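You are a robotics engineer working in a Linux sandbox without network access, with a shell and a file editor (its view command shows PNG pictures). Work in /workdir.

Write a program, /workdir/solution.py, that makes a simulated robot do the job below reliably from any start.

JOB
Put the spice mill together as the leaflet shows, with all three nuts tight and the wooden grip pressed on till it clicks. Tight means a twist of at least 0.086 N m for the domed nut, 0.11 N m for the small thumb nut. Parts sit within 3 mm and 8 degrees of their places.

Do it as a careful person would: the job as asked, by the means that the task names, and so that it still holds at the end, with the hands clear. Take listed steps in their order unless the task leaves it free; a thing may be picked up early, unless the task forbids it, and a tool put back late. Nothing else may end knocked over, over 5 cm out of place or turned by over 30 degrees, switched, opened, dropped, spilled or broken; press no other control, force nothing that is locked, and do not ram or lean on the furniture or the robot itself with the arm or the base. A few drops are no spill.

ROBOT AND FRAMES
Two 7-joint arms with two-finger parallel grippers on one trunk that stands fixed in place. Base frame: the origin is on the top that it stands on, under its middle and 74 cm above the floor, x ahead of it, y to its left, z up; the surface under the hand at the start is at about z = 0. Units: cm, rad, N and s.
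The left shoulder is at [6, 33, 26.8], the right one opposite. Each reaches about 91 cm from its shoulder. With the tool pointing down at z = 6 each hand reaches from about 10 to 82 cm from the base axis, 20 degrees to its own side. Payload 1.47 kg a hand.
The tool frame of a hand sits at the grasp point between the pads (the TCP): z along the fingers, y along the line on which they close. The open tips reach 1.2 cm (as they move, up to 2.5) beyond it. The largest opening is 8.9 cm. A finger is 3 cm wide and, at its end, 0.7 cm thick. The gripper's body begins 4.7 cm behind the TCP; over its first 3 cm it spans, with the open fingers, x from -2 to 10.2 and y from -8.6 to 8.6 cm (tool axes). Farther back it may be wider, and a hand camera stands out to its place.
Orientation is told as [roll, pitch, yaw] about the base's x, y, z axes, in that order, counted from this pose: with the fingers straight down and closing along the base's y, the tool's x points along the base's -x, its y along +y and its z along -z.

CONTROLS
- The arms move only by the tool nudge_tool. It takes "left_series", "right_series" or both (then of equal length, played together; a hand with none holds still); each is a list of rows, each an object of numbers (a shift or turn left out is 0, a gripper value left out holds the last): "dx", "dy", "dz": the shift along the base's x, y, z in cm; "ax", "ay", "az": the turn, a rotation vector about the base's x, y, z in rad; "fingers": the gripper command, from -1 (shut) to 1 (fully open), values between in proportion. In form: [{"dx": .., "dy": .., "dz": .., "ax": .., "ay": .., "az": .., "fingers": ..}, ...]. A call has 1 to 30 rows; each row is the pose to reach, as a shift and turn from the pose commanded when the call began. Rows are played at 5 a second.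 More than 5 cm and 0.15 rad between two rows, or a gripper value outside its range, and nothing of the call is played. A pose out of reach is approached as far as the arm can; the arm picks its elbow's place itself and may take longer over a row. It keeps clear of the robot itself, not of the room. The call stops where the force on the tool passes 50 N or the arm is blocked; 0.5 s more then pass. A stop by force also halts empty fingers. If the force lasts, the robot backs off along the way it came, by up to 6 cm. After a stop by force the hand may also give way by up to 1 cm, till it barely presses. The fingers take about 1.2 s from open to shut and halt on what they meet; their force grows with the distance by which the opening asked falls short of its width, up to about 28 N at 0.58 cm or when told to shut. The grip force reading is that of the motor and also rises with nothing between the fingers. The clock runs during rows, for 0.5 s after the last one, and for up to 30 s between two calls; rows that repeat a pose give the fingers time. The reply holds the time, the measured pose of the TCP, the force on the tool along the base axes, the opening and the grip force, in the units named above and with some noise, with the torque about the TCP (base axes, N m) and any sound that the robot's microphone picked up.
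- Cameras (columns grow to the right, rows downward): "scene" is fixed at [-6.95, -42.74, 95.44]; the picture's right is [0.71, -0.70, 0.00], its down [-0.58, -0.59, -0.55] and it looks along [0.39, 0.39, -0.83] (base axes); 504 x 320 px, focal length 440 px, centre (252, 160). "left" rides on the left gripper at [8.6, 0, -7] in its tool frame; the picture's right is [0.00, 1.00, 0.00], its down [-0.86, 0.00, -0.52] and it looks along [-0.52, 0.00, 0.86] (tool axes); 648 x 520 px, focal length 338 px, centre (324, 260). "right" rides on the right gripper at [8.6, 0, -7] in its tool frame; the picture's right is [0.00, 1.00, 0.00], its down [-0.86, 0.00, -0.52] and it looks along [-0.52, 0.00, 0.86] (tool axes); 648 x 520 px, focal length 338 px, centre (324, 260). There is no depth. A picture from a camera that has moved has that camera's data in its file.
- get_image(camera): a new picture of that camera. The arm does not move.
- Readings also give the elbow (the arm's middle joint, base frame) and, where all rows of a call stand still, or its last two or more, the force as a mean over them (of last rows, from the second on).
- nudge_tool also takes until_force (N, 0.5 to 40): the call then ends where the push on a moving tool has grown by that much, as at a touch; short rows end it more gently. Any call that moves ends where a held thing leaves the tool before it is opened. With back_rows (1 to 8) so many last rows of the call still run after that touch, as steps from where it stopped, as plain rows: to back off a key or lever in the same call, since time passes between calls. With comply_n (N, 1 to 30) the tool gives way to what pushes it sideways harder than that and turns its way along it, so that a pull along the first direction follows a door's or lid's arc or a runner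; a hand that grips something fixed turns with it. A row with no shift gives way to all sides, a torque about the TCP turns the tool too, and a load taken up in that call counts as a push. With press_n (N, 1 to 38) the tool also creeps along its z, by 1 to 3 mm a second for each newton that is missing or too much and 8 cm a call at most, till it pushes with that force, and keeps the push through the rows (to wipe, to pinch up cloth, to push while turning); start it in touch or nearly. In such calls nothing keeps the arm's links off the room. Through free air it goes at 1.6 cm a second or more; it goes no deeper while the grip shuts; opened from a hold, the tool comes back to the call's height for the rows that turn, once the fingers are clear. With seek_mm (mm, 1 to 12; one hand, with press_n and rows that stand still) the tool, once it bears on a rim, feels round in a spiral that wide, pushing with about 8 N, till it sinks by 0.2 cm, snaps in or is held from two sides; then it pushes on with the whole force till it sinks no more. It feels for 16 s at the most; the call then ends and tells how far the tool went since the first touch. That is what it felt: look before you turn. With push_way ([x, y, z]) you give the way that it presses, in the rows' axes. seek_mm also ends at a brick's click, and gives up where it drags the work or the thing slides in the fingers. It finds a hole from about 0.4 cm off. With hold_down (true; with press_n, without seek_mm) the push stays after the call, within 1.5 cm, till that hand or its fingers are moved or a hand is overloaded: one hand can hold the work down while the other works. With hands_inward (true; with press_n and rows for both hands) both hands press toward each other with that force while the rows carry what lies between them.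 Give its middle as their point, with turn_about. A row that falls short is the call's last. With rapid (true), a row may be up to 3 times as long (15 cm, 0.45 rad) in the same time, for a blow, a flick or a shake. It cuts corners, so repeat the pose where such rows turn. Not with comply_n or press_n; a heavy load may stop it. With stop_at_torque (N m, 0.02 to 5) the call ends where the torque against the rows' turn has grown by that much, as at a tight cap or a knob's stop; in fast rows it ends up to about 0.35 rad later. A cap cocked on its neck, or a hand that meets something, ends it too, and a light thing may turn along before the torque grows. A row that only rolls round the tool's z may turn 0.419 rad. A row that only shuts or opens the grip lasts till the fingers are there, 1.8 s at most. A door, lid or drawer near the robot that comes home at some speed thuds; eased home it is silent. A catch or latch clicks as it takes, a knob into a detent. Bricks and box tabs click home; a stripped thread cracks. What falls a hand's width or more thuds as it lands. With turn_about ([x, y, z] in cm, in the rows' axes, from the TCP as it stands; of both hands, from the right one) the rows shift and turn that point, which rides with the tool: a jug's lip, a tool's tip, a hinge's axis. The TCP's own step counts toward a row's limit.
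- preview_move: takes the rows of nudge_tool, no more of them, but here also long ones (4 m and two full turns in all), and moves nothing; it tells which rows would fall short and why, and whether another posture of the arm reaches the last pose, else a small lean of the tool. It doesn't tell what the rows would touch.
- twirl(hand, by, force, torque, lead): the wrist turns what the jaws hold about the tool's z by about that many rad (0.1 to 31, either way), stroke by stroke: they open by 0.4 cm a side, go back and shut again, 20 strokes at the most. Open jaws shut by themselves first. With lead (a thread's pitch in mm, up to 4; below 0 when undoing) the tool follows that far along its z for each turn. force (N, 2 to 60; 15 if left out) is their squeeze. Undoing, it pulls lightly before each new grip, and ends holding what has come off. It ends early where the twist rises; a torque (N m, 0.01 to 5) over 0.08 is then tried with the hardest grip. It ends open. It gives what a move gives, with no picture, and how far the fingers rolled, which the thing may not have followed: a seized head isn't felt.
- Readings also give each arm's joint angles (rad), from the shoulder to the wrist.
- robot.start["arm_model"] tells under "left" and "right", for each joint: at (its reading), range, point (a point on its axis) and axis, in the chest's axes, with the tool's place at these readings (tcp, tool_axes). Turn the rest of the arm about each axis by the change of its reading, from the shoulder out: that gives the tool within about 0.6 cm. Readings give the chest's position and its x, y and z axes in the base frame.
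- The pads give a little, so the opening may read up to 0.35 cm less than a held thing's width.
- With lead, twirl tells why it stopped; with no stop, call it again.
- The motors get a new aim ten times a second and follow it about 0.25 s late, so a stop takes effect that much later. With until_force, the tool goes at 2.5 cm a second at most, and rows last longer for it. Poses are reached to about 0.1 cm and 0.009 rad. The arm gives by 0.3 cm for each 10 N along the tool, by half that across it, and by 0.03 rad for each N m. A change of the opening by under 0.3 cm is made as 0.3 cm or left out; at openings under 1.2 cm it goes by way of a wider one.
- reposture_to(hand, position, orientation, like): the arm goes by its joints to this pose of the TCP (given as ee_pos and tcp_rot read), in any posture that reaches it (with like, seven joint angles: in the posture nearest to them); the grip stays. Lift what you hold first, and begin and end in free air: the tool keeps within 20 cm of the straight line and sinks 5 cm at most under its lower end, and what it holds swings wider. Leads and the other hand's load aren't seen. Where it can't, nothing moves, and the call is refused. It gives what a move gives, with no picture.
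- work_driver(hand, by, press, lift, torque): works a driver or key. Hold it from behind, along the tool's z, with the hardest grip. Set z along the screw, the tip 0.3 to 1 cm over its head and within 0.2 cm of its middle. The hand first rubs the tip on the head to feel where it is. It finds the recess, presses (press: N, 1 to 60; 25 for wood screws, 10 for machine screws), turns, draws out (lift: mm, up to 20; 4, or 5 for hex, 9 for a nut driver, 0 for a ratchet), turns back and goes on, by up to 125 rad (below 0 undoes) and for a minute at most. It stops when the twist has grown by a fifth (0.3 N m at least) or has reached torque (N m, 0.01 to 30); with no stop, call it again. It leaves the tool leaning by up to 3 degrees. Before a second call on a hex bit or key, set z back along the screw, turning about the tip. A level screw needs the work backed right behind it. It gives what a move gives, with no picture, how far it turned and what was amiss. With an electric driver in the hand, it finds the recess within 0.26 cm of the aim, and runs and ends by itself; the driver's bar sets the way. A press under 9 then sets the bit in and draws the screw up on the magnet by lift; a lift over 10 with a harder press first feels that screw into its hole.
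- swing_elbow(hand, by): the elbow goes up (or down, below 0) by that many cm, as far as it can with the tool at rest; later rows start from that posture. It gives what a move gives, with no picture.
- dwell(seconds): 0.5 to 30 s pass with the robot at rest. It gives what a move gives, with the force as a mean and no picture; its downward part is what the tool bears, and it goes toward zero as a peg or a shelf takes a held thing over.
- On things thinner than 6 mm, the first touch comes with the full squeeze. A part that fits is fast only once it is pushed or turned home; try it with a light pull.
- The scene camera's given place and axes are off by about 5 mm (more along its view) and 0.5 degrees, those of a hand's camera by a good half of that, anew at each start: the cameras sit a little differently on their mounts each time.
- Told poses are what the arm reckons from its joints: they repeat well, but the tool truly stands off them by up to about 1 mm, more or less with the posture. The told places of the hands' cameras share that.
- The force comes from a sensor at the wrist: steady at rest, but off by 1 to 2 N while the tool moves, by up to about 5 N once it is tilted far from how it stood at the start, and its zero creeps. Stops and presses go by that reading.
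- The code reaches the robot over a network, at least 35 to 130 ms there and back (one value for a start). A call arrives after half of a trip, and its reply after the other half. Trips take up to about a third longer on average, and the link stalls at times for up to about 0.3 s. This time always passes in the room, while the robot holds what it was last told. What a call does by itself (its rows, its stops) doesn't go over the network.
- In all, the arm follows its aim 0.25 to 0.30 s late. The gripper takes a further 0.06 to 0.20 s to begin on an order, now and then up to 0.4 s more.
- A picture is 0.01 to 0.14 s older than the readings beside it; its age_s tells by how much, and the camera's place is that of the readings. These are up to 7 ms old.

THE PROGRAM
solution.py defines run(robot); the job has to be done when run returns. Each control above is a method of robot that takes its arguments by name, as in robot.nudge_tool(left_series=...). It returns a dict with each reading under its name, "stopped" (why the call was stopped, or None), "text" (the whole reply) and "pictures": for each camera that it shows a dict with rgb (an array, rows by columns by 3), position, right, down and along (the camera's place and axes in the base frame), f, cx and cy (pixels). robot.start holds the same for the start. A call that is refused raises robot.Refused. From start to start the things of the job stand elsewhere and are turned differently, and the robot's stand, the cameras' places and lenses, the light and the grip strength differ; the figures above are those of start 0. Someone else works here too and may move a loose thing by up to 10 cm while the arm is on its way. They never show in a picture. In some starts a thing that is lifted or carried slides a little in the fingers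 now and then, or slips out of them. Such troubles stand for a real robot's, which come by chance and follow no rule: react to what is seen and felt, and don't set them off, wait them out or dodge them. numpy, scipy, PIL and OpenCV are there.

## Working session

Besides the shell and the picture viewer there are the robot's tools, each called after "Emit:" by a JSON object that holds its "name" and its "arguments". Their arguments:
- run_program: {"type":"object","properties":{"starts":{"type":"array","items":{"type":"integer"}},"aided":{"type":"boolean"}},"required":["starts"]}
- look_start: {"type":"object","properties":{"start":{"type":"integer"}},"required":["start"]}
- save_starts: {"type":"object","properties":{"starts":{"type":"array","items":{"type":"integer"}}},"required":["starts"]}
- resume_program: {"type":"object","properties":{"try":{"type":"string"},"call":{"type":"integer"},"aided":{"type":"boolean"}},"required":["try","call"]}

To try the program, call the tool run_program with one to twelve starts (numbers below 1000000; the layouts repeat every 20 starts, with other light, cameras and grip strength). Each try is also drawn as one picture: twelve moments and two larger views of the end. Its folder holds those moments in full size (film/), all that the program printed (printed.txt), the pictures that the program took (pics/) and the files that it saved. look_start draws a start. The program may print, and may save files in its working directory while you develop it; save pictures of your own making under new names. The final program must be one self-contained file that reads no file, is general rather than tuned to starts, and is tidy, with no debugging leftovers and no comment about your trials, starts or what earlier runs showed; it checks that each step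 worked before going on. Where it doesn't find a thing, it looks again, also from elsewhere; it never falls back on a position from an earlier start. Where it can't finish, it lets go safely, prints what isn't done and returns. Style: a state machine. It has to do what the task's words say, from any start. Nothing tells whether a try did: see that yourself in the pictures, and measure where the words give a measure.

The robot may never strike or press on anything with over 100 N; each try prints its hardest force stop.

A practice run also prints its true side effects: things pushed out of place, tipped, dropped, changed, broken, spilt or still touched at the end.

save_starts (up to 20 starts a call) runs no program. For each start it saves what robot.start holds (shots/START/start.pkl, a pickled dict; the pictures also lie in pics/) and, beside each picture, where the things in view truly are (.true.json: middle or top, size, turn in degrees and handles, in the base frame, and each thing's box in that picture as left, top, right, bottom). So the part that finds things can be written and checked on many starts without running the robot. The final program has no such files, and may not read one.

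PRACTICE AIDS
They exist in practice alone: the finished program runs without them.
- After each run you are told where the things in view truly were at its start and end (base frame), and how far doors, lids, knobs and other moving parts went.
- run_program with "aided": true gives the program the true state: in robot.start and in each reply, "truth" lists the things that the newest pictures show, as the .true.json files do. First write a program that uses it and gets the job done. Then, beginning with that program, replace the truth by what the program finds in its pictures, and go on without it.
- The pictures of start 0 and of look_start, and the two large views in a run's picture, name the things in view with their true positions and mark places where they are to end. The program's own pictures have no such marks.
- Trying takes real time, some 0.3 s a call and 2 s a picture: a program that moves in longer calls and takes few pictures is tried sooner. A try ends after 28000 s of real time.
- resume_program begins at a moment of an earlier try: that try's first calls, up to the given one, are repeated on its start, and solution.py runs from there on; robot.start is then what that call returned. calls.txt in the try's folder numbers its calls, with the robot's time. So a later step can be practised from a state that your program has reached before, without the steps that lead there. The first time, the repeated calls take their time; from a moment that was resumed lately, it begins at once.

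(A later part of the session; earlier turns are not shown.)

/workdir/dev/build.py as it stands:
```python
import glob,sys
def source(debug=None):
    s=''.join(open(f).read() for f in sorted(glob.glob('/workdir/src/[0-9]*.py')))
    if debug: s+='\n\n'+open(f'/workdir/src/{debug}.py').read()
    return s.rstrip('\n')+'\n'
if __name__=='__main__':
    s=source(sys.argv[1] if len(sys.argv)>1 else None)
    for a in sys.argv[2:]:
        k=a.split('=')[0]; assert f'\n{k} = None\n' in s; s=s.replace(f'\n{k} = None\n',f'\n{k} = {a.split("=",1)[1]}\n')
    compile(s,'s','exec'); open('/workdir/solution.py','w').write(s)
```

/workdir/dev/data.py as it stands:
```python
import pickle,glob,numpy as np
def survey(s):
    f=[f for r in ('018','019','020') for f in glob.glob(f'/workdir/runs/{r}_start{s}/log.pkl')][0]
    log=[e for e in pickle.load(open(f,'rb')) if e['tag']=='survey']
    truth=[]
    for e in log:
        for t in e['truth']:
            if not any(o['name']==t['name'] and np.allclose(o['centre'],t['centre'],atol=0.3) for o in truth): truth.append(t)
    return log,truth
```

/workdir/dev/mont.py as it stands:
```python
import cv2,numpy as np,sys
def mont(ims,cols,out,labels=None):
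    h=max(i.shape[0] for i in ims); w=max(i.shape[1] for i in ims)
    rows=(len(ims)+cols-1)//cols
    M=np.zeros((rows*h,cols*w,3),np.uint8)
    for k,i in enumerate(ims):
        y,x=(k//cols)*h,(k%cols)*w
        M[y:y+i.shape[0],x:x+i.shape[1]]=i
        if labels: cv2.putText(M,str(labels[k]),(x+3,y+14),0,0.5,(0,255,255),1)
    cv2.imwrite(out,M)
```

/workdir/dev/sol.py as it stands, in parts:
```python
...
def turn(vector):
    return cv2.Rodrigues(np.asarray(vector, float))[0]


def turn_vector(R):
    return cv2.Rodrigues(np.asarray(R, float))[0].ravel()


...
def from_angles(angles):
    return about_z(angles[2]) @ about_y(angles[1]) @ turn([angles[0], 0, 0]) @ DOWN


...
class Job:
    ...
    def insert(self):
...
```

```bash
cd /workdir; cat runs/021_start0/log.txt | cut -c1-190 | head -150
```

```text
[0 0s] SURVEY 
    1 r reposture_to  p 20.00,-55.03,31.94 r -0.00,0.00,2.15 w 8.87 F 0.2,0.0,0.3 Tz 0.010
    2 l 2  p 37.38,11.67,30.28 r -0.00,-0.00,-0.00 w 0.55 F 0.0,-0.1,0.1 Tz 0.000
    3 l reposture_to  p 33.97,2.97,25.99 r 0.00,0.14,0.10 w 0.55 F -0.2,-0.1,-0.3 Tz -0.010
    4 pic left
    5 l reposture_to  p 41.94,37.08,26.02 r 0.00,0.45,1.30 w 0.55 F -0.7,-0.4,0.3 Tz 0.050
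    6 pic left
    7 l reposture_to  p 23.02,56.02,28.04 r -0.01,0.55,1.90 w 0.55 F -1.1,-0.9,0.3 Tz 0.100
    8 pic left
    9 l reposture_to  p 20.06,15.99,29.00 r 0.00,0.20,1.50 w 0.55 F -0.5,-0.1,0.1 Tz 0.010
    10 pic left
    11 l reposture_to  p 25.12,23.99,27.96 r 0.00,0.30,3.10 w 0.55 F -0.6,-0.2,0.3 Tz 0.010
    12 pic left
    13 l reposture_to  p 30.98,16.99,26.00 r -0.01,0.60,-1.79 w 0.55 F -0.4,0.4,-0.2 Tz -0.030
    14 pic left
    15 l reposture_to  p 19.96,54.98,31.95 r 0.00,0.00,-2.15 w 0.55 F -0.4,-0.2,-0.1 Tz 0.000
    16 r 2  p 20.02,-55.03,31.97 r -0.00,0.00,2.15 w 0.52 F 0.3,-0.2,0.4 Tz 0.010
    17 r reposture_to  p 33.99,-2.98,25.98 r -0.00,0.15,-0.10 w 0.52 F 0.5,0.0,0.1 Tz 0.000
    18 pic right
    19 r reposture_to  p 41.97,-37.04,26.00 r -0.00,0.45,-1.30 w 0.52 F 0.2,-0.2,0.0 Tz -0.010
    20 pic right
    21 r reposture_to  p 22.98,-56.00,28.01 r 0.00,0.55,-1.90 w 0.52 F 0.0,-0.1,-0.4 Tz 0.000
    22 pic right
    23 r reposture_to  p 20.03,-15.96,29.02 r 0.00,0.20,-1.50 w 0.52 F -0.1,0.0,0.5 Tz 0.000
    24 pic right
    25 r reposture_to  p 25.09,-23.97,28.01 r -0.00,0.30,-3.10 w 0.52 F 0.0,0.1,0.0 Tz 0.010
    26 pic right
    27 r reposture_to  p 30.97,-16.98,25.98 r -0.00,0.60,1.78 w 0.52 F 0.3,0.3,0.0 Tz -0.020
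    28 pic right
  => SQUARE_BOX cpu 19.3
     box at [38.5   3.61  4.75] tilt 0 yaw 2 | err [ 0.   -0.09 -0.05] tilt 0 yaw 2
     hopper at [28.04 31.89  3.3 ] tilt 0 yaw 90 | err [ 0.04 -0.11  0.  ] tilt 0 yaw 90
     drawer at [25.64 20.34  2.53] tilt 1 yaw -0 | err [ 0.04 -0.16  0.13] tilt 0 yaw 0
     cover at [ 33.35 -34.53   2.04] tilt 12 yaw -6 | err [-0.05 -0.03  0.14] tilt 11 yaw 95
     crank at [ 44.97 -28.4    2.23] tilt 0 yaw -2 | err [-0.03 -0.1   0.23] tilt 0 yaw 88
     spindle at [41.48 19.16  7.47] tilt 0 yaw -0 | err [-0.02 -0.14  0.07] tilt 0 yaw 0
     washer at [ 22.45 -15.07   1.97] tilt 0 yaw -0 | err [-0.05 -0.07 -0.03] tilt 0 yaw 0
     ring at [44.03 38.03  1.57] tilt 18 yaw 3 | err [ 0.13 -0.07 -0.03] tilt 18 yaw 174
     cone at [43.47 24.53  2.01] tilt 5 yaw 10 | err [ 0.07 -0.17  0.21] tilt 0 yaw 151
     collar at [ 27.58 -20.44   1.42] tilt 3 yaw 10 | err [-0.02 -0.04  0.12] tilt 0 yaw 261
     domed nut at [ 46.91 -16.26   2.06] tilt 24 yaw -4 | err [-0.49 -0.06  0.46] tilt 32 yaw 10
     left thumb nut at [ 22.44 -25.86   1.83] tilt 2 yaw 10 | err [-0.06 -0.06  0.03] tilt 0 yaw 0
     right thumb nut at [ 26.14 -30.     1.84] tilt 3 yaw -2 | err [-0.06 -0.1   0.04] tilt 0 yaw 164
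     grip at [ 44.22 -35.54   1.47] tilt 76 yaw -60 | err [ 0.02 -0.04  0.17] tilt 88 yaw -8
[28 44s] SQUARE_BOX 
  => NEXT_PART cpu 0.0 box at [38.5   3.61  4.75] tilt 0 yaw 2 | err [ 0.   -0.09 -0.05] tilt 0 yaw 2
[28 44s] NEXT_PART 
  => FIND cpu 0.0
[28 44s] FIND drawer
    29 r reposture_to  p 19.95,-55.06,32.02 r 0.00,0.00,2.15 w 0.52 F 0.1,0.3,0.0 Tz 0.000
    30 l reposture_to  p 32.06,18.26,16.80 r -0.00,-0.28,2.79 w 0.55 F -0.2,0.5,-0.2 Tz 0.030
    31 pic left
    32 l reposture_to  p 25.26,14.28,16.91 r -0.00,-0.28,1.40 w 0.55 F -0.1,0.2,-0.3 Tz 0.010
    33 pic left
  => CHOOSE cpu 1.2 drawer at [25.55 20.33  2.4 ] tilt 0 yaw -0 | err [-0.05 -0.17 -0.  ] tilt 0 yaw 0
[33 71s] CHOOSE drawer
  => GRASP cpu 0.5 right seat True cost 0.3 x -2.4 lean 0.20 aside -0.4 depth 0.6 open 7.3 drop 0.00
[33 71s] GRASP drawer
    34 l reposture_to  p 19.99,55.02,31.94 r -0.00,0.00,-2.15 w 0.55 F -0.4,-0.1,-0.4 Tz 0.010
    35 r reposture_to  p 23.11,20.27,9.61 r 0.00,0.19,-0.00 w 0.52 F -0.1,-0.4,0.1 Tz -0.020
    36 r 2  p 23.08,20.28,9.71 r 0.00,0.19,-0.00 w 7.37 F 0.2,-0.1,0.3 Tz 0.000
    37 pic right
    38 r 3  p 23.01,20.47,9.56 r 0.00,0.20,-0.00 w 7.37 F 0.1,-0.4,0.3 Tz -0.010
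    39 r 3  p 23.00,20.29,9.65 r 0.00,0.19,-0.00 w 7.37 F 0.3,-0.1,0.3 Tz -0.010
    40 r 3  p 23.07,20.38,9.65 r 0.00,0.19,-0.00 w 7.37 F 0.2,-0.1,0.4 Tz -0.010
    41 r 22 until_force=4 p 23.04,20.37,4.28 r 0.00,0.19,-0.00 w 7.37 F 0.3,-0.4,0.3 Tz -0.010
    42 r 2  p 23.02,20.34,4.26 r 0.00,0.19,0.01 w 5.60 F 0.2,-0.5,0.9 Tz -0.010
    43 r 11 until_force=12 p 23.05,20.37,7.80 r 0.00,0.19,0.01 w 5.60 F 0.2,-0.2,-0.1 Tz -0.010
  => CARRY cpu 0.1 drawer at [25.56 20.38  5.95] tilt 0 yaw 0 | err [-0.04 -0.12  3.55] tilt 0 yaw 0
[43 96s] CARRY drawer
    44 r 6  p 23.08,20.36,15.97 r -0.00,0.20,0.00 w 5.60 F 0.2,0.0,-0.4 Tz -0.010
    45 r reposture_to  p 23.86,3.00,15.96 r -0.00,0.20,0.04 w 5.60 F 0.3,-0.2,-0.1 Tz -0.010
    46 r 3  p 23.72,3.02,14.98 r 0.00,0.19,0.04 w 5.60 F 0.3,-0.3,-0.2 Tz -0.020
    47 l 2  p 19.99,55.00,32.04 r 0.00,0.00,-2.15 w 0.00 F -0.4,-0.3,0.0 Tz 0.000
    48 l reposture_to  p 29.20,16.20,20.33 r 0.00,-0.43,-1.75 w 0.00 F -0.9,-0.7,0.2 Tz 0.050
    49 pic left
    50 pic right
  => LINE_UP cpu 0.7 drawer at [26.3   3.12 13.32] tilt 2 yaw 2 | err [ 0.   -0.08  0.12] tilt 0 yaw 3
[50 105s] LINE_UP drawer
    51 r 3  p 23.73,3.02,14.97 r -0.01,0.17,0.04 w 5.60 F 0.2,-0.2,-0.5 Tz -0.010
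    52 r 27 until_force=3 p 23.70,2.96,4.53 r -0.01,0.17,0.04 w 5.60 F 0.3,0.0,-0.6 Tz 0.000
    53 pic left
    54 pic right
    55 r 3  p 23.81,2.82,4.53 r -0.00,0.15,0.05 w 5.60 F -0.1,-0.4,-0.4 Tz -0.010
    56 r 3  p 23.81,2.81,4.50 r 0.01,0.16,0.05 w 5.60 F 0.3,-0.4,-0.4 Tz -0.020
  => SLIDE_IN cpu 0.2 drawer at [26.41  3.01  2.92] tilt 0 yaw 3 | err [ 0.11 -0.09  0.22] tilt 2 yaw 3
[56 115s] SLIDE_IN drawer
    57 r 30 until_force=3 p 28.44,3.00,4.51 r 0.00,0.16,0.05 w 5.60 F 0.0,-0.3,-0.1 Tz -0.010 STOP stopped in row 25 (right hand): the force on the tool change
    58 r 7  p 23.74,2.81,4.48 r 0.01,0.15,0.05 w 5.60 F 0.3,0.1,-0.5 Tz 0.000
  => LINE_UP cpu 0.0 drawer at [26.35  3.02  2.92] tilt 0 yaw 3 | err [ 0.05 -0.08  0.22] tilt 2 yaw 3
[58 123s] LINE_UP drawer
    59 r 3  p 23.81,2.77,4.46 r 0.00,0.16,0.05 w 5.60 F 0.1,-0.2,-0.2 Tz 0.010
    60 r 1 until_force=3 p 23.81,2.77,4.46 r 0.00,0.16,0.05 w 5.60 F 0.2,-0.1,-0.3 Tz 0.010
    61 pic left
    62 pic right
    63 r 3  p 23.71,2.81,4.63 r 0.01,0.17,0.05 w 5.60 F 0.2,-0.2,-0.5 Tz -0.020
    64 r 3  p 23.72,2.82,4.62 r 0.01,0.17,0.06 w 5.60 F 0.3,-0.3,-0.4 Tz -0.020
    65 r 3  p 23.73,2.67,4.60 r 0.02,0.16,0.05 w 5.60 F 0.1,-0.2,-0.4 Tz 0.000
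  => SLIDE_IN cpu 0.2 drawer at [26.37  2.87  2.95] tilt 0 yaw 3 | err [-0.13 -0.13  0.25] tilt 2 yaw 3
[65 129s] SLIDE_IN drawer
    66 r 30 until_force=3 p 24.39,2.78,4.53 r 0.02,0.16,0.05 w 5.60 F 0.1,-0.3,0.1 Tz -0.010 STOP stopped in row 6 (right hand): the force on the tool changed
    67 r 3  p 23.79,2.64,4.66 r 0.02,0.16,0.05 w 5.60 F 0.0,-0.2,0.0 Tz -0.010
  => LINE_UP cpu 0.0 drawer at [26.43  2.84  3.01] tilt 0 yaw 3 | err [-0.07 -0.16  0.31] tilt 2 yaw 3
[67 132s] LINE_UP drawer
    68 r 3  p 23.63,2.79,4.65 r 0.00,0.16,0.05 w 5.60 F 0.0,-0.2,-0.6 Tz -0.020
    69 r 1 until_force=3 p 23.71,2.71,4.60 r 0.00,0.16,0.05 w 5.60 F -0.3,-0.3,-0.4 Tz 0.000
    70 pic left
    71 pic right
    72 r 3  p 23.71,2.81,4.57 r 0.01,0.16,0.06 w 5.60 F 0.2,-0.1,-0.3 Tz -0.010
    73 r 3  p 23.72,2.82,4.57 r 0.01,0.16,0.06 w 5.60 F 0.1,-0.2,-0.3 Tz 0.000
    74 r 3  p 23.72,2.68,4.54 r 0.01,0.16,0.06 w 5.60 F 0.2,-0.2,-0.2 Tz 0.000
  => SLIDE_IN cpu 0.2 drawer at [26.35  2.89  2.92] tilt 0 yaw 3 | err [-0.05 -0.01  0.12] tilt 2 yaw 3
[74 138s] SLIDE_IN drawer
    75 r 30 until_force=3 p 29.35,3.05,4.58 r 0.01,0.16,0.06 w 5.60 F 0.8,-0.2,1.1 Tz 0.010 STOP stopped in row 30 (right hand): the force on the tool change
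    76 r 8  p 23.67,2.66,4.46 r 0.01,0.16,0.06 w 5.60 F 0.3,-0.3,-0.3 Tz -0.010
  => LINE_UP cpu 0.0 drawer at [26.3   2.87  2.84] tilt 0 yaw 3 | err [-0.1  -0.03  0.04] tilt 2 yaw 3
[76 147s] LINE_UP drawer
    77 r 3  p 23.68,2.83,4.45 r 0.01,0.16,0.06 w 5.60 F 0.2,-0.1,-0.5 Tz 0.000
    78 r 1 until_force=3 p 23.72,2.71,4.57 r 0.01,0.16,0.06 w 5.60 F 0.3,-0.1,0.0 Tz -0.010
    79 pic left
    80 pic right
    81 r 3  p 23.67,2.73,4.55 r 0.00,0.15,0.05 w 5.60 F 0.1,-0.5,-0.2 Tz -0.010
    82 r 3  p 23.60,2.67,4.50 r 0.01,0.15,0.05 w 5.60 F -0.1,-0.5,-0.5 Tz -0.010
    83 r 3  p 23.69,2.75,4.48 r 0.00,0.15,0.06 w 5.60 F 0.3,-0.2,-0.5 Tz 0.000
  => SLIDE_IN cpu 0.2 drawer at [26.34  2.98  2.89] tilt 0 yaw 3 | err [-0.06  0.08  0.09] tilt 2 yaw 4
[83 153s] SLIDE_IN drawer
    84 r 30 until_force=3 p 27.95,2.89,4.50 r 0.00,0.15,0.06 w 5.60 F 0.7,0.9,0.1 Tz 0.060 STOP stopped in row 24 (right hand): the force on the tool change
    85 r 7  p 23.71,2.75,4.51 r 0.00,0.15,0.06 w 5.60 F 0.4,-0.1,-0.4 Tz 0.000
  => LINE_UP cpu 0.0 drawer at [26.35  2.98  2.92] tilt 0 yaw 3 | err [-0.05  0.08  0.12] tilt 2 yaw 4
[85 161s] LINE_UP drawer
    86 r 3  p 23.65,2.66,4.47 r 0.01,0.15,0.05 w 5.60 F 0.5,-0.1,0.0 Tz 0.000
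    87 r 1 until_force=3 p 23.60,2.74,4.57 r 0.01,0.15,0.05 w 5.60 F 0.3,0.1,-0.5 Tz 0.000
    88 pic left
    89 pic right
    90 r 3  p 23.74,2.60,4.52 r 0.01,0.15,0.06 w 5.60 F 0.4,0.1,-0.3 Tz 0.000
  => SLIDE_IN cpu 0.2 drawer at [26.37  2.85  2.97] tilt 0 yaw 3 | err [ 0.07 -0.15  0.17] tilt 2 yaw 3
[90 164s] SLIDE_IN drawer
    91 r 30 until_force=3 p 26.14,2.76,4.45 r 0.01,0.15,0.06 w 5.60 F 0.5,0.6,-0.5 Tz 0.060 STOP stopped in row 14 (right hand): the force on the tool change
    92 r 5  p 23.70,2.55,4.52 r 0.01,0.15,0.06 w 5.60 F 0.2,0.0,-0.4 Tz 0.000
  => LINE_UP cpu 0.0 drawer at [26.33  2.78  2.96] tilt 0 yaw 3 | err [ 0.03 -0.22  0.16] tilt 2 yaw 3
[92 169s] LINE_UP drawer
    93 r 3  p 23.71,2.56,4.50 r 0.01,0.15,0.07 w 5.60 F 0.5,0.2,-0.4 Tz 0.010
    94 r 1 until_force=3 p 23.80,2.64,4.59 r 0.01,0.15,0.07 w 5.60 F 0.1,0.1,-0.2 Tz 0.000
    95 pic left
    96 pic right
    97 r 3  p 23.78,2.49,4.46 r 0.01,0.15,0.07 w 5.60 F -0.2,-0.1,-0.1 Tz 0.000
    98 r 3  p 23.82,2.42,4.42 r 0.01,0.15,0.07 w 5.60 F 0.1,-0.1,-0.3 Tz 0.000
    99 r 3  p 23.89,2.48,4.50 r 0.01,0.15,0.07 w 5.60 F -0.1,-0.2,-0.1 Tz -0.010
  => SLIDE_IN cpu 0.2 drawer at [26.46  2.76  2.94] tilt 0 yaw 3 | err [ 0.06 -0.14  0.14] tilt 2 yaw 4
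[99 175s] SLIDE_IN drawer
```

```bash
cd /workdir && cat >> dev/lib.py <<'E'
def tape(folder):
    out=[]
    with open(f'/workdir/runs/{folder}/tape.pkl','rb') as f:
        while True:
            try: out.append(pickle.load(f))
            except EOFError: return out
E
cat > dev/t_noise.py <<'E'
from lib import *
T=tape(sys.argv[1]); c={}
for n,ctl,a,r in T[1:int(sys.argv[2])]:
    if ctl=='get_image' or 'refused' in r: continue
    s=a.get('hand') or ('left' if 'left_series' in a else 'right')
    m=np.array(r[s+'_ee_pos']); R=from_angles(r[s+'_tcp_rot'])
    if ctl=='reposture_to': c[s]=np.array(a['position']),from_angles(a['orientation']); d=np.zeros(3)
    elif s in c:
        row=a[s+'_series'][-1]; d=np.array([row['dx'],row['dy'],row['dz']]); c[s]=c[s][0]+d,turn([row['ax'],row['ay'],row['az']])@c[s][1]
    else: continue
    if n>33: print(n,s[0],ctl[:3],len(a.get(s+'_series',[])),d,'e',m-c[s][0],1000*turn_vector(R@c[s][1].T).round(3),(r['stopped'] or '')[-60:])
    if r['stopped']: c[s]=m,R
E
python dev/t_noise.py 021_start0 100; python - <<'E'
import sys; sys.path.insert(0,'/workdir/dev')
from lib import *
T=tape('021_start0')
for n in (57,66,75): print(T[n][3]['text'][:900]); print()
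E
cat dev/exp.py | head -70
```

```text
34 l rep 0 [0. 0. 0.] e [-0.01  0.02 -0.06] [1. 2. 0.] 
35 r rep 0 [0. 0. 0.] e [ 0.04 -0.07 -0.02] [-0. -4. -1.] 
36 r nud 2 [0. 0. 0.] e [ 0.01 -0.06  0.08] [-0. -4. -1.] 
38 r nud 3 [-0.04  0.08 -0.08] e [-0.01  0.05  0.01] [-0.  3. -3.] 
39 r nud 3 [ 0.03 -0.11  0.07] e [-0.05 -0.02  0.03] [-0. -1. -3.] 
40 r nud 3 [ 0.04  0.07 -0.02] e [-0.01 -0.01  0.05] [-0. -5. -4.] 
41 r nud 22 [-0.03 -0.02 -5.33] e [-0.01 -0.    0.01] [-0. -5. -4.] 
42 r nud 2 [0. 0. 0.] e [-0.03 -0.03 -0.01] [-0. -5.  2.] 
43 r nud 11 [0.  0.  3.5] e [ 0.   -0.    0.03] [-0. -5.  2.] 
44 r nud 6 [0.  0.  8.2] e [ 0.03 -0.01  0.  ] [-2. -0.  1.] 
45 r rep 0 [0. 0. 0.] e [ 0.05 -0.03 -0.04] [-3.  1. -4.] 
46 r nud 3 [-0.05  0.03 -1.  ] e [-0.05 -0.04 -0.02] [-1. -3.  1.] 
47 l nud 2 [0. 0. 0.] e [-0.01  0.    0.04] [0. 0. 0.] 
48 l rep 0 [0. 0. 0.] e [-0.05 -0.02  0.01] [ 3. -2.  1.] 
51 r nud 3 [-0.04 -0.05  0.  ] e [ 0.    0.01 -0.03] [-1.  3. -2.] 
52 r nud 27 [ -0.04  -0.04 -10.46] e [ 0.01 -0.01 -0.02] [-1.  3. -2.] 
55 r nud 3 [ 0.11 -0.16 -0.03] e [0.02 0.01 0.02] [-6. -1. -2.] 
56 r nud 3 [-0.   -0.02 -0.03] e [0.02 0.02 0.02] [-4.  3. -2.] 
57 r nud 30 [ 5.9   0.26 -0.  ] e [-1.25 -0.05  0.03] [-7.  3.  1.] ose now lies on the row's line, as far along as the tool got
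58 r nud 7 [-4.63 -0.19 -0.01] e [-0.07  0.   -0.02] [ 7. -7. -1.] 
59 r nud 3 [ 0.07 -0.01  0.  ] e [-0.07 -0.03 -0.04] [ 7. -4. -1.] 
60 r nud 1 [-0.    0.03  0.04] e [-0.06 -0.06 -0.08] [ 7. -4. -1.] 
63 r nud 3 [-0.1  -0.    0.13] e [-0.06 -0.02 -0.03] [ 6. -1. -4.] 
64 r nud 3 [-0.   -0.04 -0.04] e [-0.04  0.04 -0.  ] [7. 1. 2.] 
65 r nud 3 [-0.01 -0.05 -0.03] e [-0.02 -0.06  0.01] [13. -2. -2.] 
66 r nud 30 [ 5.88  0.38 -0.01] e [-5.24 -0.33 -0.05] [13. -2. -2.] ose now lies on the row's line, as far along as the tool got
67 r nud 3 [-0.66 -0.11  0.07] e [ 0.06 -0.03  0.06] [0. 0. 0.] 
68 r nud 3 [-0.08  0.13  0.  ] e [-0.02 -0.01  0.05] [-7. -4. -4.] 
69 r nud 1 [ 0.08 -0.02 -0.06] e [-0.01 -0.06  0.06] [-7. -2. -4.] 
72 r nud 3 [ 0.    0.05 -0.05] e [-0.01 -0.01  0.08] [-6. -1. -2.] 
73 r nud 3 [ 0.   -0.05 -0.02] e [-0.    0.04  0.1 ] [-6. -1.  0.] 
74 r nud 3 [-0.01 -0.06 -0.02] e [ 0.01 -0.04  0.09] [-5. -0.  2.] 
75 r nud 30 [5.89 0.39 0.01] e [-0.26 -0.06  0.12] [-7. -1.  1.] ose now lies on the row's line, as far along as the tool got
76 r nud 8 [-5.63 -0.37 -0.04] e [-0.05 -0.02 -0.08] [2. 0. 2.] 
77 r nud 3 [0.04 0.1  0.  ] e [-0.08  0.05 -0.09] [3. 1. 4.] 
78 r nud 1 [ 0.03 -0.07  0.1 ] e [-0.07 -0.01 -0.07] [3. 1. 2.] 
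81 r nud 3 [-0.07 -0.02 -0.05] e [-0.06  0.04 -0.04] [-3. -0. -1.] 
82 r nud 3 [-0.02 -0.04 -0.03] e [-0.11  0.02 -0.05] [ 4. -0. -4.] 
83 r nud 3 [0.05 0.02 0.02] e [-0.07  0.09 -0.09] [-2.  0.  3.] 
84 r nud 30 [5.87 0.25 0.03] e [-1.68 -0.03 -0.1 ] [-2. -1.  5.] ose now lies on the row's line, as far along as the tool got
85 r nud 7 [-4.26 -0.14 -0.02] e [0.02 0.   0.03] [-0.  2. -2.] 
86 r nud 3 [-0.06 -0.06  0.  ] e [ 0.02 -0.03 -0.01] [ 1. -3. -4.] 
87 r nud 1 [0.   0.03 0.05] e [-0.04  0.03  0.04] [ 1. -3. -4.] 
90 r nud 3 [ 0.13 -0.14 -0.08] e [-0.02  0.03  0.08] [ 5. -6. -3.] 
91 r nud 30 [ 5.89  0.33 -0.03] e [-3.51 -0.15  0.03] [ 3. -5. -6.] ose now lies on the row's line, as far along as the tool got
92 r nud 5 [-2.4  -0.16  0.07] e [-0.04 -0.05  0.  ] [-0.  2. -2.] 
93 r nud 3 [0.03 0.05 0.  ] e [-0.06 -0.09 -0.02] [1. 2. 3.] 
94 r nud 1 [ 0.02  0.04 -0.01] e [ 0.02 -0.06  0.08] [3. 2. 2.] 
97 r nud 3 [ 0.05 -0.17 -0.11] e [-0.05 -0.03  0.06] [-0.  2.  2.] 
98 r nud 3 [ 0.07 -0.02  0.02] e [-0.08 -0.08 -0.01] [-3.  1.  2.] 
99 r nud 3 [0.03 0.05 0.06] e [-0.05 -0.07  0.01] [1. 6. 1.] 
clock: 121.0
left_ee_pos: [29.21, 16.23, 20.34]
left_tcp_rot: [0.002, -0.43, -1.745]
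left_ft_force: [-0.8, -0.7, -0.1]
left_ft_torque: [0.09, -0.11, 0.05]
left_grip_width: 0.0
left_gripper_force: 22.8
left_joint angles: [0.447, -0.733, -0.108, 2.791, 0.408, 1.033, 1.555]
left_elbow: [-7.92, 40.28, 52.08]
right_ee_pos: [28.44, 3.0, 4.51]
right_tcp_rot: [0.002, 0.161, 0.054]
right_ft_force: [0.0, -0.3, -0.1]
right_ft_torque: [0.07, 0.01, -0.01]
right_grip_width: 5.6
right_gripper_force: 27.3
right_joint angles: [1.011, 0.236, -0.044, 2.321, 0.218, 0.693, -2.402]
right_elbow: [12.49, -22.98, 54.11]
right joints allow a turn about the tool's z of: [5.934, -0.698]
chest position: [0.01, -0.0, 26.79]
chest axes: [[1.0, 0.0, 0.0], [0.0, 1.0, 0.0], [0.0, 0.0, 1.0]]
stopped in row 25 (right hand): the force on the tool changed by as much as was asked; the commanded pose now lies on the row's line

clock: 131.0
left_ee_pos: [29.21, 16.23, 20.34]
left_tcp_rot: [0.002, -0.43, -1.745]
left_ft_force: [-0.9, -0.6, 0.0]
left_ft_torque: [0.08, -0.13, 0.05]
left_grip_width: 0.0
left_gripper_force: 22.9
left_joint angles: [0.447, -0.733, -0.108, 2.791, 0.408, 1.033, 1.555]
left_elbow: [-7.92, 40.28, 52.08]
right_ee_pos: [24.39, 2.78, 4.53]
right_tcp_rot: [0.016, 0.163, 0.054]
right_ft_force: [0.1, -0.3, 0.1]
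right_ft_torque: [0.04, 0.01, -0.01]
right_grip_width: 5.6
right_gripper_force: 27.2
right_joint angles: [1.038, 0.169, 0.005, 2.423, 0.241, 0.641, -2.349]
right_elbow: [11.11, -24.32, 54.82]
right joints allow a turn about the tool's z of: [5.934, -0.698]
chest position: [0.01, -0.0, 26.79]
chest axes: [[1.0, 0.0, 0.0], [0.0, 1.0, 0.0], [0.0, 0.0, 1.0]]
stopped in row 6 (right hand): the force on the tool changed by as much as was asked; the commanded pose now lies on the row's line, a

clock: 144.9
left_ee_pos: [29.21, 16.23, 20.34]
left_tcp_rot: [0.002, -0.43, -1.745]
left_ft_force: [-0.8, -0.5, 0.0]
left_ft_torque: [0.06, -0.11, 0.05]
left_grip_width: 0.0
left_gripper_force: 22.1
left_joint angles: [0.447, -0.733, -0.108, 2.791, 0.408, 1.033, 1.555]
left_elbow: [-7.92, 40.28, 52.08]
right_ee_pos: [29.35, 3.05, 4.58]
right_tcp_rot: [0.007, 0.157, 0.061]
right_ft_force: [0.8, -0.2, 1.1]
right_ft_torque: [-0.08, 0.0, 0.01]
right_grip_width: 5.6
right_gripper_force: 27.5
right_joint angles: [0.969, 0.246, -0.017, 2.304, 0.204, 0.696, -2.416]
right_elbow: [13.0, -23.02, 53.92]
right joints allow a turn about the tool's z of: [6.109, -0.698]
chest position: [0.01, -0.0, 26.79]
chest axes: [[1.0, 0.0, 0.0], [0.0, 1.0, 0.0], [0.0, 0.0, 1.0]]
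stopped in row 30 (right hand): the force on the tool changed by as much as was asked; the commanded pose now lies on the row's line, a

def skew(a): return np.array([[0,-a[2],a[1]],[a[2],0,-a[0]],[-a[1],a[0],0]])
class Kin:
    def __init__(s, start, side):
        m=start['arm_model'][side]; o=np.array(start['chest position'])
        s.q0=np.array(m['at']); s.lim=np.array(m['range']); s.pt=np.array(m['point'])+o; s.ax=np.array(m['axis']); s.ax/=np.linalg.norm(s.ax,axis=1,keepdims=True)
        s.tcp=np.array(m['tcp'])+o; s.Rt=np.array(m['tool_axes']).T
        s.K=np.array([skew(a) for a in s.ax]); s.K2=s.K@s.K
    def fk(s,q):
        d=q-s.q0
        Rs=np.eye(3)+np.sin(d)[:,None,None]*s.K+(1-np.cos(d))[:,None,None]*s.K2
        R=np.eye(3); t=np.zeros(3); P=[];A=[]
        for i in range(7):
            p=R@s.pt[i]+t; P.append(p); A.append(R@s.ax[i])
            R=R@Rs[i]; t=p-R@s.pt[i]
        return R@s.tcp+t,R@s.Rt,np.array(P),np.array(A)
    def ik(s,p,R,q,margin=0.05,it=60):
        q=q.copy()
        for _ in range(it):
            t,Rt,P,A=s.fk(q)
            e=np.r_[(p-t)/30,cv2.Rodrigues(R@Rt.T)[0].ravel()]
            if np.abs(e).max()<1e-3: return q
            J=np.r_[np.cross(A,t-P).T/30,A.T]
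            for k in range(2):
                dq=J.T@np.linalg.solve(J@J.T+1e-4*np.eye(6),e)
                blk=((q<=s.lim[:,0]+margin)&(dq<0))|((q>=s.lim[:,1]-margin)&(dq>0))
                if not blk.any(): break
                J[:,blk]=0
            q=np.clip(q+dq*min(1,0.4/(np.abs(dq).max()+1e-9)),s.lim[:,0]+margin,s.lim[:,1]-margin)
        return None

def plan(A,p,R):
    k=A.kin; sg=1 if A.side=='right' else -1
    w=p-R[:,2]*22-k.pt[1]; az=np.arctan2(w[1],w[0]); best=None
    for sw in (0,-0.5,0.5):
      for q7 in (-2.4,0,2.4):
        q=k.ik(p,R,np.array([sg*az-0.8*sw,-0.4,sw,2.3,0,1.0,q7]),margin=0.1)
        if q is None: continue
        c=abs(q[2])+0.5*abs(q[4])+3*max(0,abs(q[6])-2.6)+2*max(0,0.5-q[5])+0.05*np.abs(q-A.get('joint angles')).sum()
        if best is None or c<best[0]: best=(c,q)
    return best[1]
def goto(A,p,R):
    p=np.array(p,float); q=plan(A,p,R); t0=A.st['last']['clock']
    A.st['last']=A.robot.reposture_to(hand=A.side,position=[float(x) for x in p],orientation=[float(x) for x in R2rpy(R)],like=[float(x) for x in q])
    print('goto',q,A.get('joint angles'),A.p-p,round(A.st['last']['clock']-t0,1),A.st['last']['stopped'])
def Z(a): return rv([0,0,np.radians(a)])
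def setup(robot):
    st = {'last': robot.start}
    L = Arm(robot, 'left', st); Rr = Arm(robot, 'right', st)
    S0={'chest position':[0.01,0,26.79],'arm_model':AM}
    L.kin=Kin(S0,'left'); Rr.kin=Kin(S0,'right')
    return st,L,Rr
def fine(A,p,R):
    A.move(p,R,hold=2,step=2.5)
    if np.linalg.norm(A.p-p)>0.04: A.move(p,R,hold=2)
def pick(A,Rp,tp,at,w,Rt,extra=1.4):
    """tips' middle at part point `at`; returns part pose in tool"""
    g=tp+Rp@np.array(at)-Rt[:,2]*tip(w)
    goto(A,[g[0],g[1],max(20,g[2]+8)],Rt); A.grip(min(8.9,w+extra))
    A.move(g-Rt[:,2]*3,Rt); fine(A,g,Rt); A.grip(0,1); A.show('pick')
    H=(A.R.T@Rp, A.R.T@(tp-A.p))
    A.move(A.p+[0,0,3],step=1.5); A.pic('held')
    return H
def tool(H,Rp,tp):
    R=Rp@H[0].T
    return tp-R@H[1],R
def truth(A,*names):
    A.pic('chk')
    for t in A.st['log'][-1]['truth']:
        if any(n in t['name'] for n in names): print('  TRUE',t['name'],t['centre'],t['yaw'],t['tilt'],t['foot_top_z'], {k:v for k,v in t.items() if k not in ('name','centre','size','yaw','tilt','foot_top_z','box')})
AM={'left': {'at': [1.04842, -0.37088, -0.3817, 2.16595, -0.13875, 1.32139, -2.41815], 'range': [[-3.05433, 3.05433], [-2.02458, 2.05949], [-3.05433, 3.05433], [-0.05236, 3.15905], [-3.05433, 3.05433], [-1.65806, 3.10669], [-3.05433, 3.05433]], 'point': [[6.0, 33.0, 0.0], [6.0, 33.0, 0.0], [0.7, 42.2, 27.31], [4.66, 39.24, 29.08], [31.65, 16.79, 28.16], [31.65, 16.79, 28.16], [37.35, 11.73, 18.49]], 'axis': [[0.0, 0.0, -1.0], [0.8666, 0.4989, 0.0], [0.1808, -0.3141, -0.932], [0.6311, 0.7639, -0.135], [-0.726, 0.6429, 0.244], [0.6628, 0.7488, -0.0009], [-0.0016, 0.0026, 1.0]], 'slides': [False, False, False, False, False, False, False], 'tcp': [37.38, 11.69, 3.51], 'tool_axes': [[-1.0, 0.0012, -0.0016], [0.0012, 1.0, -0.0026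], [0.0016, -0.0026, -1.0]]}, 'right': {'at': [1.27741, -0.78103, -0.71611, 2.19336, -0.48084, 1.58825, -2.42653], 'range': [[-3.05433, 3.05433], [-2.02458, 2.05949], [-3.05433, 3.05433], [-0.05236, 3.15905], [-3.05433, 3.05433], [-1.65806, 3.10669], [-3.05433, 3.05433]], 'point': [[6.0, -33.0, 0.0], [6.0, -33.0, 0.0], [0.04, -52.75, 20.81], [4.15, -51.05, 23.6], [32.27, -31.39, 31.07], [32.27, -31.39, 31.07], [38.01, -26.41, 21.37]], 'axis': [[0.0, 0.0, 1.0], [-0.9573, 0.2891, 0.0], [-0.2036, -0.674, 0.7102], [-0.5874, 0.6644, 0.4622], [0.7551, 0.6554, 0.0174], [-0.6555, 0.7552, -0.0003], [0.0001, -0.0003, -1.0]], 'slides': [False, False, False, False, False, False, False], 'tcp': [38.01, -26.41, 6.39], 'tool_axes': [[-1.0, 0.0002, -0.0001], [0.0002, 1.0, -0.0003], [0.0001, -0.0003, -1.0]]}}
```

```bash
cd /workdir && tail -32 runs/021_start0/log.txt | cut -c1-170; echo; grep -v '^    [0-9]' runs/021_start6/log.txt | cut -c1-170 | awk '/^\[/{printf "%s",$0; next}{print}' | tail -n +16
```

```text
    141 r 3  p 23.80,2.28,4.58 r 0.02,0.15,0.09 w 5.60 F 0.1,-0.1,-0.5 Tz -0.010
    142 r 3  p 23.72,2.32,4.54 r 0.02,0.16,0.09 w 5.60 F 0.3,-0.1,-0.5 Tz 0.000
    143 r 3  p 23.71,2.33,4.60 r 0.02,0.16,0.10 w 5.60 F 0.3,-0.1,-0.6 Tz 0.000
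  => SLIDE_IN cpu 0.2 drawer at [26.32  2.65  2.94] tilt 0 yaw 4 | err [-0.18  0.05  0.14] tilt 2 yaw 5
[143 234s] SLIDE_IN drawer
    144 r 30 until_force=3 p 28.02,2.56,4.56 r 0.02,0.16,0.10 w 5.60 F 1.9,0.7,-1.1 Tz 0.090 STOP stopped in row 24 (right hand): the force on the tool change
    145 r 7  p 23.64,2.34,4.59 r 0.02,0.16,0.10 w 5.60 F 0.5,-0.3,-0.5 Tz -0.010
  => LINE_UP cpu 0.0 drawer at [26.26  2.67  2.95] tilt 0 yaw 4 | err [-0.24  0.07  0.15] tilt 2 yaw 5
[145 241s] LINE_UP drawer
    146 r 3  p 23.80,2.35,4.60 r 0.01,0.16,0.09 w 5.60 F 0.2,-0.3,-0.2 Tz -0.010
    147 r 1 until_force=3 p 23.77,2.32,4.56 r 0.01,0.16,0.09 w 5.60 F 0.1,-0.4,-0.2 Tz -0.010
    148 pic left
    149 pic right
    150 r 3  p 23.81,2.23,4.47 r 0.02,0.14,0.09 w 5.60 F 0.0,-0.3,-0.2 Tz -0.010
    151 r 3  p 23.81,2.22,4.45 r 0.03,0.15,0.09 w 5.60 F 0.2,0.0,-0.1 Tz -0.020
    152 r 3  p 23.87,2.30,4.54 r 0.02,0.15,0.09 w 5.60 F -0.2,-0.2,-0.4 Tz -0.010
  => SLIDE_IN cpu 0.2 drawer at [26.47  2.65  2.99] tilt 0 yaw 4 | err [0.07 0.05 0.19] tilt 1 yaw 5
[152 247s] SLIDE_IN drawer
    153 r 30 until_force=3 p 27.20,2.48,4.50 r 0.02,0.14,0.09 w 5.60 F 1.4,1.2,0.3 Tz 0.150 STOP stopped in row 19 (right hand): the force on the tool change
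    154 r 6  p 23.79,2.32,4.55 r 0.02,0.15,0.09 w 5.60 F 0.1,-0.2,-0.2 Tz -0.010
  => LINE_UP cpu 0.0 drawer at [26.39  2.67  3.  ] tilt 0 yaw 4 | err [-0.01  0.07  0.2 ] tilt 1 yaw 5
    155 l reposture_to  p 19.97,55.00,32.03 r 0.01,-0.00,-2.15 w 0.00 F -0.4,0.0,0.3 Tz 0.000
[155 256s] SET_DOWN drawer
    156 r 7  p 23.85,2.22,16.03 r 0.02,0.15,0.09 w 5.60 F 0.0,-0.1,-0.4 Tz 0.000
    157 r reposture_to  p 20.96,1.31,15.98 r 0.02,0.15,2.38 w 5.60 F 0.1,-0.3,-0.5 Tz 0.020
    158 r 6  p 21.01,1.25,8.17 r 0.02,0.15,2.38 w 5.60 F -0.1,-0.2,-0.4 Tz 0.010
    159 r 27 until_force=3 p 21.01,1.30,3.53 r 0.02,0.15,2.38 w 5.60 F 0.3,-0.4,0.5 Tz 0.000 STOP stopped in row 26 (right hand): the force on the tool change
    160 r 2  p 21.01,1.30,3.53 r 0.02,0.15,2.38 w 6.84 F 0.3,-0.1,0.1 Tz 0.010
    161 r 5  p 20.96,1.26,8.53 r 0.02,0.15,2.38 w 6.84 F 0.1,-0.2,0.3 Tz 0.000
  => FIND cpu 0.0 drawer at [19.03  3.03  1.98] tilt 0 yaw 135 | err [-7.37  0.43 -0.82] tilt 1 yaw 5
    162 r 5  p 20.92,1.28,16.03 r 0.02,0.15,2.38 w 6.84 F 0.5,-0.3,0.3 Tz 0.000
    163 r reposture_to  p 19.94,-55.02,31.98 r -0.00,0.00,2.16 w 6.84 F 0.2,0.1,0.0 Tz 0.000

[28 48s] SQUARE_BOX   => NEXT_PART cpu 0.0 box at [37.88 13.84  4.75] tilt 0 yaw 2 | err [-0.02  0.04 -0.05] tilt 0 yaw 2
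[28 48s] NEXT_PART   => FIND cpu 0.0
[28 48s] FIND drawer  => CHOOSE cpu 1.1 drawer at [25.53 30.66  2.4 ] tilt 0 yaw -1 | err [-0.07  0.16 -0.  ] tilt 0 yaw 0
[33 75s] CHOOSE drawer  => GRASP cpu 2.0 left seat True cost 1.2 x -2.4 lean -0.20 aside 0.4 depth 0.6 open 7.3 drop 0.00
[33 75s] GRASP drawer  => CARRY cpu 0.1 drawer at [25.52 30.57  5.94] tilt 0 yaw -0 | err [-0.08  0.07  3.54] tilt 0 yaw 0
[42 96s] CARRY drawer  => TROUBLE the drawer slipped out cpu 0.0 drawer at [25.48 30.58 14.09] tilt 0 yaw -0 | err [-0.12  0.08 11.69] tilt 0 yaw 0
[43 97s] RECOVER drawer  => FIND cpu 0.0 drawer at [25.48 30.58 14.09] tilt 0 yaw -0 | err [-0.12  0.08 11.69] tilt 0 yaw 0
[45 102s] FIND drawer  => CHOOSE cpu 0.8 drawer at [24.89 30.63  2.4 ] tilt 0 yaw 1 | err [-0.01  0.13 -0.  ] tilt 0 yaw 2
[49 105s] CHOOSE drawer  => GRASP cpu 0.6 left seat True cost 1.5 x -2.4 lean 0.20 aside -0.4 depth 0.6 open 7.3 drop 0.00
[49 105s] GRASP drawer  => CARRY cpu 0.1 drawer at [24.88 30.59  5.89] tilt 0 yaw 1 | err [-0.02  0.09  3.49] tilt 0 yaw 2
[58 126s] CARRY drawer  => LINE_UP cpu 0.6 drawer at [25.54 13.42 13.13] tilt 1 yaw 2 | err [-0.26  0.12  0.03] tilt 0 yaw 2
[65 137s] LINE_UP drawer  => SLIDE_IN cpu 0.2 drawer at [25.48 13.3   2.89] tilt 0 yaw 2 | err [-0.12 -0.   -0.01] tilt 1 yaw 2
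[72 149s] SLIDE_IN drawer  => LINE_UP cpu 0.0 drawer at [25.56 13.33  2.86] tilt 0 yaw 2 | err [-0.04  0.03 -0.04] tilt 1 yaw 2
[74 152s] LINE_UP drawer  => SLIDE_IN cpu 0.2 drawer at [25.45 13.36  2.94] tilt 0 yaw 2 | err [-0.35  0.16  0.04] tilt 2 yaw 2
[81 158s] SLIDE_IN drawer  => LINE_UP cpu 0.0 drawer at [25.44 13.39  2.95] tilt 0 yaw 2 | err [-0.36  0.19  0.05] tilt 2 yaw 2
[83 161s] LINE_UP drawer  => SLIDE_IN cpu 0.4 drawer at [25.54 13.37  2.95] tilt 0 yaw 2 | err [0.14 0.17 0.05] tilt 2 yaw 1
[95 171s] SLIDE_IN drawer  => LINE_UP cpu 0.0 drawer at [25.52 13.29  2.96] tilt 0 yaw 2 | err [0.12 0.09 0.06] tilt 2 yaw 1
[97 175s] LINE_UP drawer  => SLIDE_IN cpu 0.2 drawer at [25.62 13.4   2.91] tilt 0 yaw 2 | err [ 0.12  0.1  -0.09] tilt 3 yaw 2
[104 181s] SLIDE_IN drawer  => LINE_UP cpu 0.0 drawer at [25.6  13.38  2.87] tilt 0 yaw 2 | err [ 0.1   0.08 -0.13] tilt 3 yaw 2
[106 184s] LINE_UP drawer  => SLIDE_IN cpu 0.4 drawer at [25.51 13.29  2.96] tilt 0 yaw 2 | err [0.21 0.09 0.06] tilt 2 yaw 2
[118 195s] SLIDE_IN drawer  => LINE_UP cpu 0.0 drawer at [25.53 13.24  2.97] tilt 0 yaw 2 | err [0.23 0.04 0.07] tilt 2 yaw 2
[120 198s] LINE_UP drawer  => SLIDE_IN cpu 0.2 drawer at [25.52 13.31  2.93] tilt 0 yaw 2 | err [ 0.02  0.11 -0.07] tilt 2 yaw 2
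[127 204s] SLIDE_IN drawer  => PUSH_HOME cpu 0.0 drawer at [32.06 13.63  2.95] tilt 0 yaw 3 | err [ 6.56  0.43 -0.05] tilt 2 yaw 2
[131 215s] PUSH_HOME drawer  => CHECK cpu 0.0 drawer at [35.65 13.74  2.81] tilt 0 yaw 2 | err [10.15  0.54 -0.19] tilt 2 yaw 2
[138 234s] CHECK drawer  => NEXT_PART cpu 0.3 drawer at [35.86 13.86  2.62] tilt 7 yaw 3 | err [-0.04  0.16 -0.18] tilt 0 yaw 2
[141 238s] NEXT_PART drawer  => FIND cpu 0.0
[141 238s] FIND spindle  => CHOOSE cpu 0.7 spindle at [41.44 29.38  7.46] tilt 0 yaw 2 | err [-0.06  0.08  0.06] tilt 0 yaw 0
[145 242s] CHOOSE spindle  => GRASP cpu 0.1 left seat True cost 0.0 x 0.0 lean 0.00 aside 0 depth 0.6 open 2.9 drop 0.00
[145 242s] GRASP spindle  => CARRY cpu 0.1 spindle at [41.43 29.33 11.04] tilt 0 yaw 1 | err [-0.07  0.03  3.64] tilt 0 yaw 0
[155 262s] CARRY spindle  => LINE_UP cpu 0.8 spindle at [37.87 13.85 18.2 ] tilt 1 yaw 2 | err [-0.03 -0.05  0.1 ] tilt 0 yaw 1
[162 272s] LINE_UP spindle  => INSERT cpu 0.2 spindle at [37.85 13.69 14.7 ] tilt 0 yaw 2 | err [ 0.05 -0.11  0.1 ] tilt 1 yaw 1
[169 280s] INSERT spindle  => RELEASE cpu 0.0 spindle at [37.89 13.74 11.67] tilt 0 yaw 2 | err [ 0.09 -0.06 -2.93] tilt 1 yaw 1
[172 288s] RELEASE spindle  => CHECK cpu 0.0 spindle at [37.89 13.74 11.67] tilt 0 yaw 2 | err [ 0.09 -0.06 -2.93] tilt 1 yaw 1
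[176 295s] CHECK spindle  => NEXT_PART cpu 0.2 spindle at [37.87 13.81 11.54] tilt 0 yaw 2 | err [-0.03  0.01  0.04] tilt 0 yaw 3
[179 299s] NEXT_PART spindle  => FIND cpu 0.0
[179 299s] FIND cone  => CHOOSE cpu 0.7 cone at [43.93 35.76  1.96] tilt 1 yaw -72 | err [-0.07  0.06  0.16] tilt 0 yaw 125
[186 308s] CHOOSE cone  => GRASP cpu 3.3 left seat True cost 1.5 x 0.0 lean -0.59 aside 1 depth 0.25 open 4.8 drop 0.79
[186 308s] GRASP cone  => CARRY cpu 0.1 cone at [43.9  35.68  5.53] tilt 0 yaw -72 | err [-0.1  -0.02  3.73] tilt 0 yaw 125
[197 332s] CARRY cone  => LINE_UP cpu 0.5 cone at [37.78 14.01 22.73] tilt 0 yaw -178 | err [-0.12  0.01  0.13] tilt 0 yaw 20
[203 341s] LINE_UP cone  => INSERT cpu 0.1 cone at [37.79 13.8  19.83] tilt 0 yaw -178 | err [-0.11  0.2   0.03] tilt 1 yaw 19
[210 350s] INSERT cone  => RELEASE cpu 0.0 cone at [37.78 13.81  9.06] tilt 0 yaw -178 | err [ -0.12   0.21 -10.74] tilt 1 yaw 19
[213 366s] RELEASE cone  => CHECK cpu 0.0 cone at [37.78 13.81  9.06] tilt 0 yaw -178 | err [ -0.12   0.21 -10.74] tilt 1 yaw 19
[217 373s] CHECK cone  => NEXT_PART cpu 0.2 cone at [37.81 13.73  8.28] tilt 2 yaw -178 | err [-0.09  0.03  0.08] tilt 0 yaw 16
[220 376s] NEXT_PART cone  => FIND cpu 0.0
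[220 376s] FIND ring  => SEARCH cpu 0.8 ring: unknown
[228 388s] SEARCH ring  => FIND cpu 1.8 ring: unknown
[240 401s] FIND ring  => SEARCH cpu 0.0 ring: unknown
[240 401s] SEARCH ring  => TROUBLE the left arm did not get there: stopped (left hand): the held thing left the tool; the commanded pose is now the measured one cpu 3.0 ring: unknown
[264 439s] RECOVER ring  => FIND cpu 0.0 ring: unknown
[266 443s] FIND ring  => SEARCH cpu 0.0 ring: unknown
[266 443s] SEARCH ring  => FIND cpu 3.2 ring at [43.3  43.21  1.86] tilt 1 yaw 1 | err [0.   0.11 0.06] tilt 0 yaw 0
[285 469s] FIND ring  => CHOOSE cpu 0.9 ring at [43.23 43.16  1.8 ] tilt 0 yaw -1 | err [-0.07  0.06 -0.  ] tilt 0 yaw 0
[289 476s] CHOOSE ring  => GRASP cpu 14.2 left seat True cost 0.9 x 0.0 lean -0.59 aside 1 depth 0.4 open 6.5 drop 0.00
[289 476s] GRASP ring  => CARRY cpu 0.1 ring at [43.26 43.07  5.3 ] tilt 0 yaw -1 | err [-0.04 -0.03  3.5 ] tilt 0 yaw 0
[298 508s] CARRY ring  => LINE_UP cpu 1.7 ring at [37.69 13.99 22.86] tilt 1 yaw -176 | err [-0.11  0.09  0.06] tilt 1 yaw 184
[305 521s] LINE_UP ring  => INSERT cpu 0.3 ring at [37.87 13.4  19.81] tilt 0 yaw -178 | err [-0.03  0.1   0.01] tilt 1 yaw 182
[312 529s] INSERT ring  => LINE_UP cpu 0.0 ring at [37.85 13.49 10.8 ] tilt 0 yaw -178 | err [-0.05  0.19 -9.  ] tilt 1 yaw 182
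[315 544s] LINE_UP ring  => INSERT cpu 0.7 ring at [37.79 13.4  10.83] tilt 0 yaw -178 | err [-0.01 -0.   -0.07] tilt 1 yaw 184
[327 554s] INSERT ring  => RELEASE cpu 0.0 ring at [37.77 13.39  8.39] tilt 0 yaw -178 | err [-0.03 -0.01 -2.51] tilt 1 yaw 184
[336 573s] RELEASE ring  => CHECK cpu 0.0 ring at [37.77 13.39  8.39] tilt 0 yaw -178 | err [-0.03 -0.01 -2.51] tilt 1 yaw 184
[340 579s] CHECK ring  => NEXT_PART cpu 0.7 ring at [37.55 13.61  8.31] tilt 0 yaw 176 | err [-0.15 -0.19  0.11] tilt 0 yaw 178
[343 583s] NEXT_PART ring  => FIND cpu 0.0
[343 583s] FIND hopper  => SEARCH cpu 1.7 hopper: unknown
[350 593s] SEARCH hopper  => FIND cpu 1.3 hopper: unknown
[358 604s] FIND hopper  => SEARCH cpu 0.0 hopper: unknown
[358 604s] SEARCH hopper  => FIND cpu 19.6 hopper at [28.01 42.09  3.53] tilt 0 yaw 90 | err [0.01 0.09 0.23] tilt 0 yaw 90
[401 673s] FIND hopper  => SEARCH cpu 1.8 hopper: unknown
[406 698s] SEARCH hopper  => FIND cpu 1.3 hopper: unknown
[414 709s] FIND hopper  => SEARCH cpu 0.0 hopper: unknown
[414 709s] SEARCH hopper  => FIND cpu 19.1 hopper at [28.   42.08  3.53] tilt 0 yaw 90 | err [0.   0.08 0.23] tilt 0 yaw 90
[457 775s] FIND hopper  => SEARCH cpu 1.8 hopper: unknown
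[462 799s] SEARCH hopper  => FIND cpu 1.5 hopper: unknown
[470 809s] FIND hopper  => SEARCH cpu 0.0 hopper: unknown
[470 809s] SEARCH hopper  => FIND cpu 17.0 hopper at [28.02 42.09  3.54] tilt 0 yaw 90 | err [0.02 0.09 0.24] tilt 0 yaw 90
[513 875s] FIND hopper  => SEARCH cpu 1.6 hopper: unknown
```

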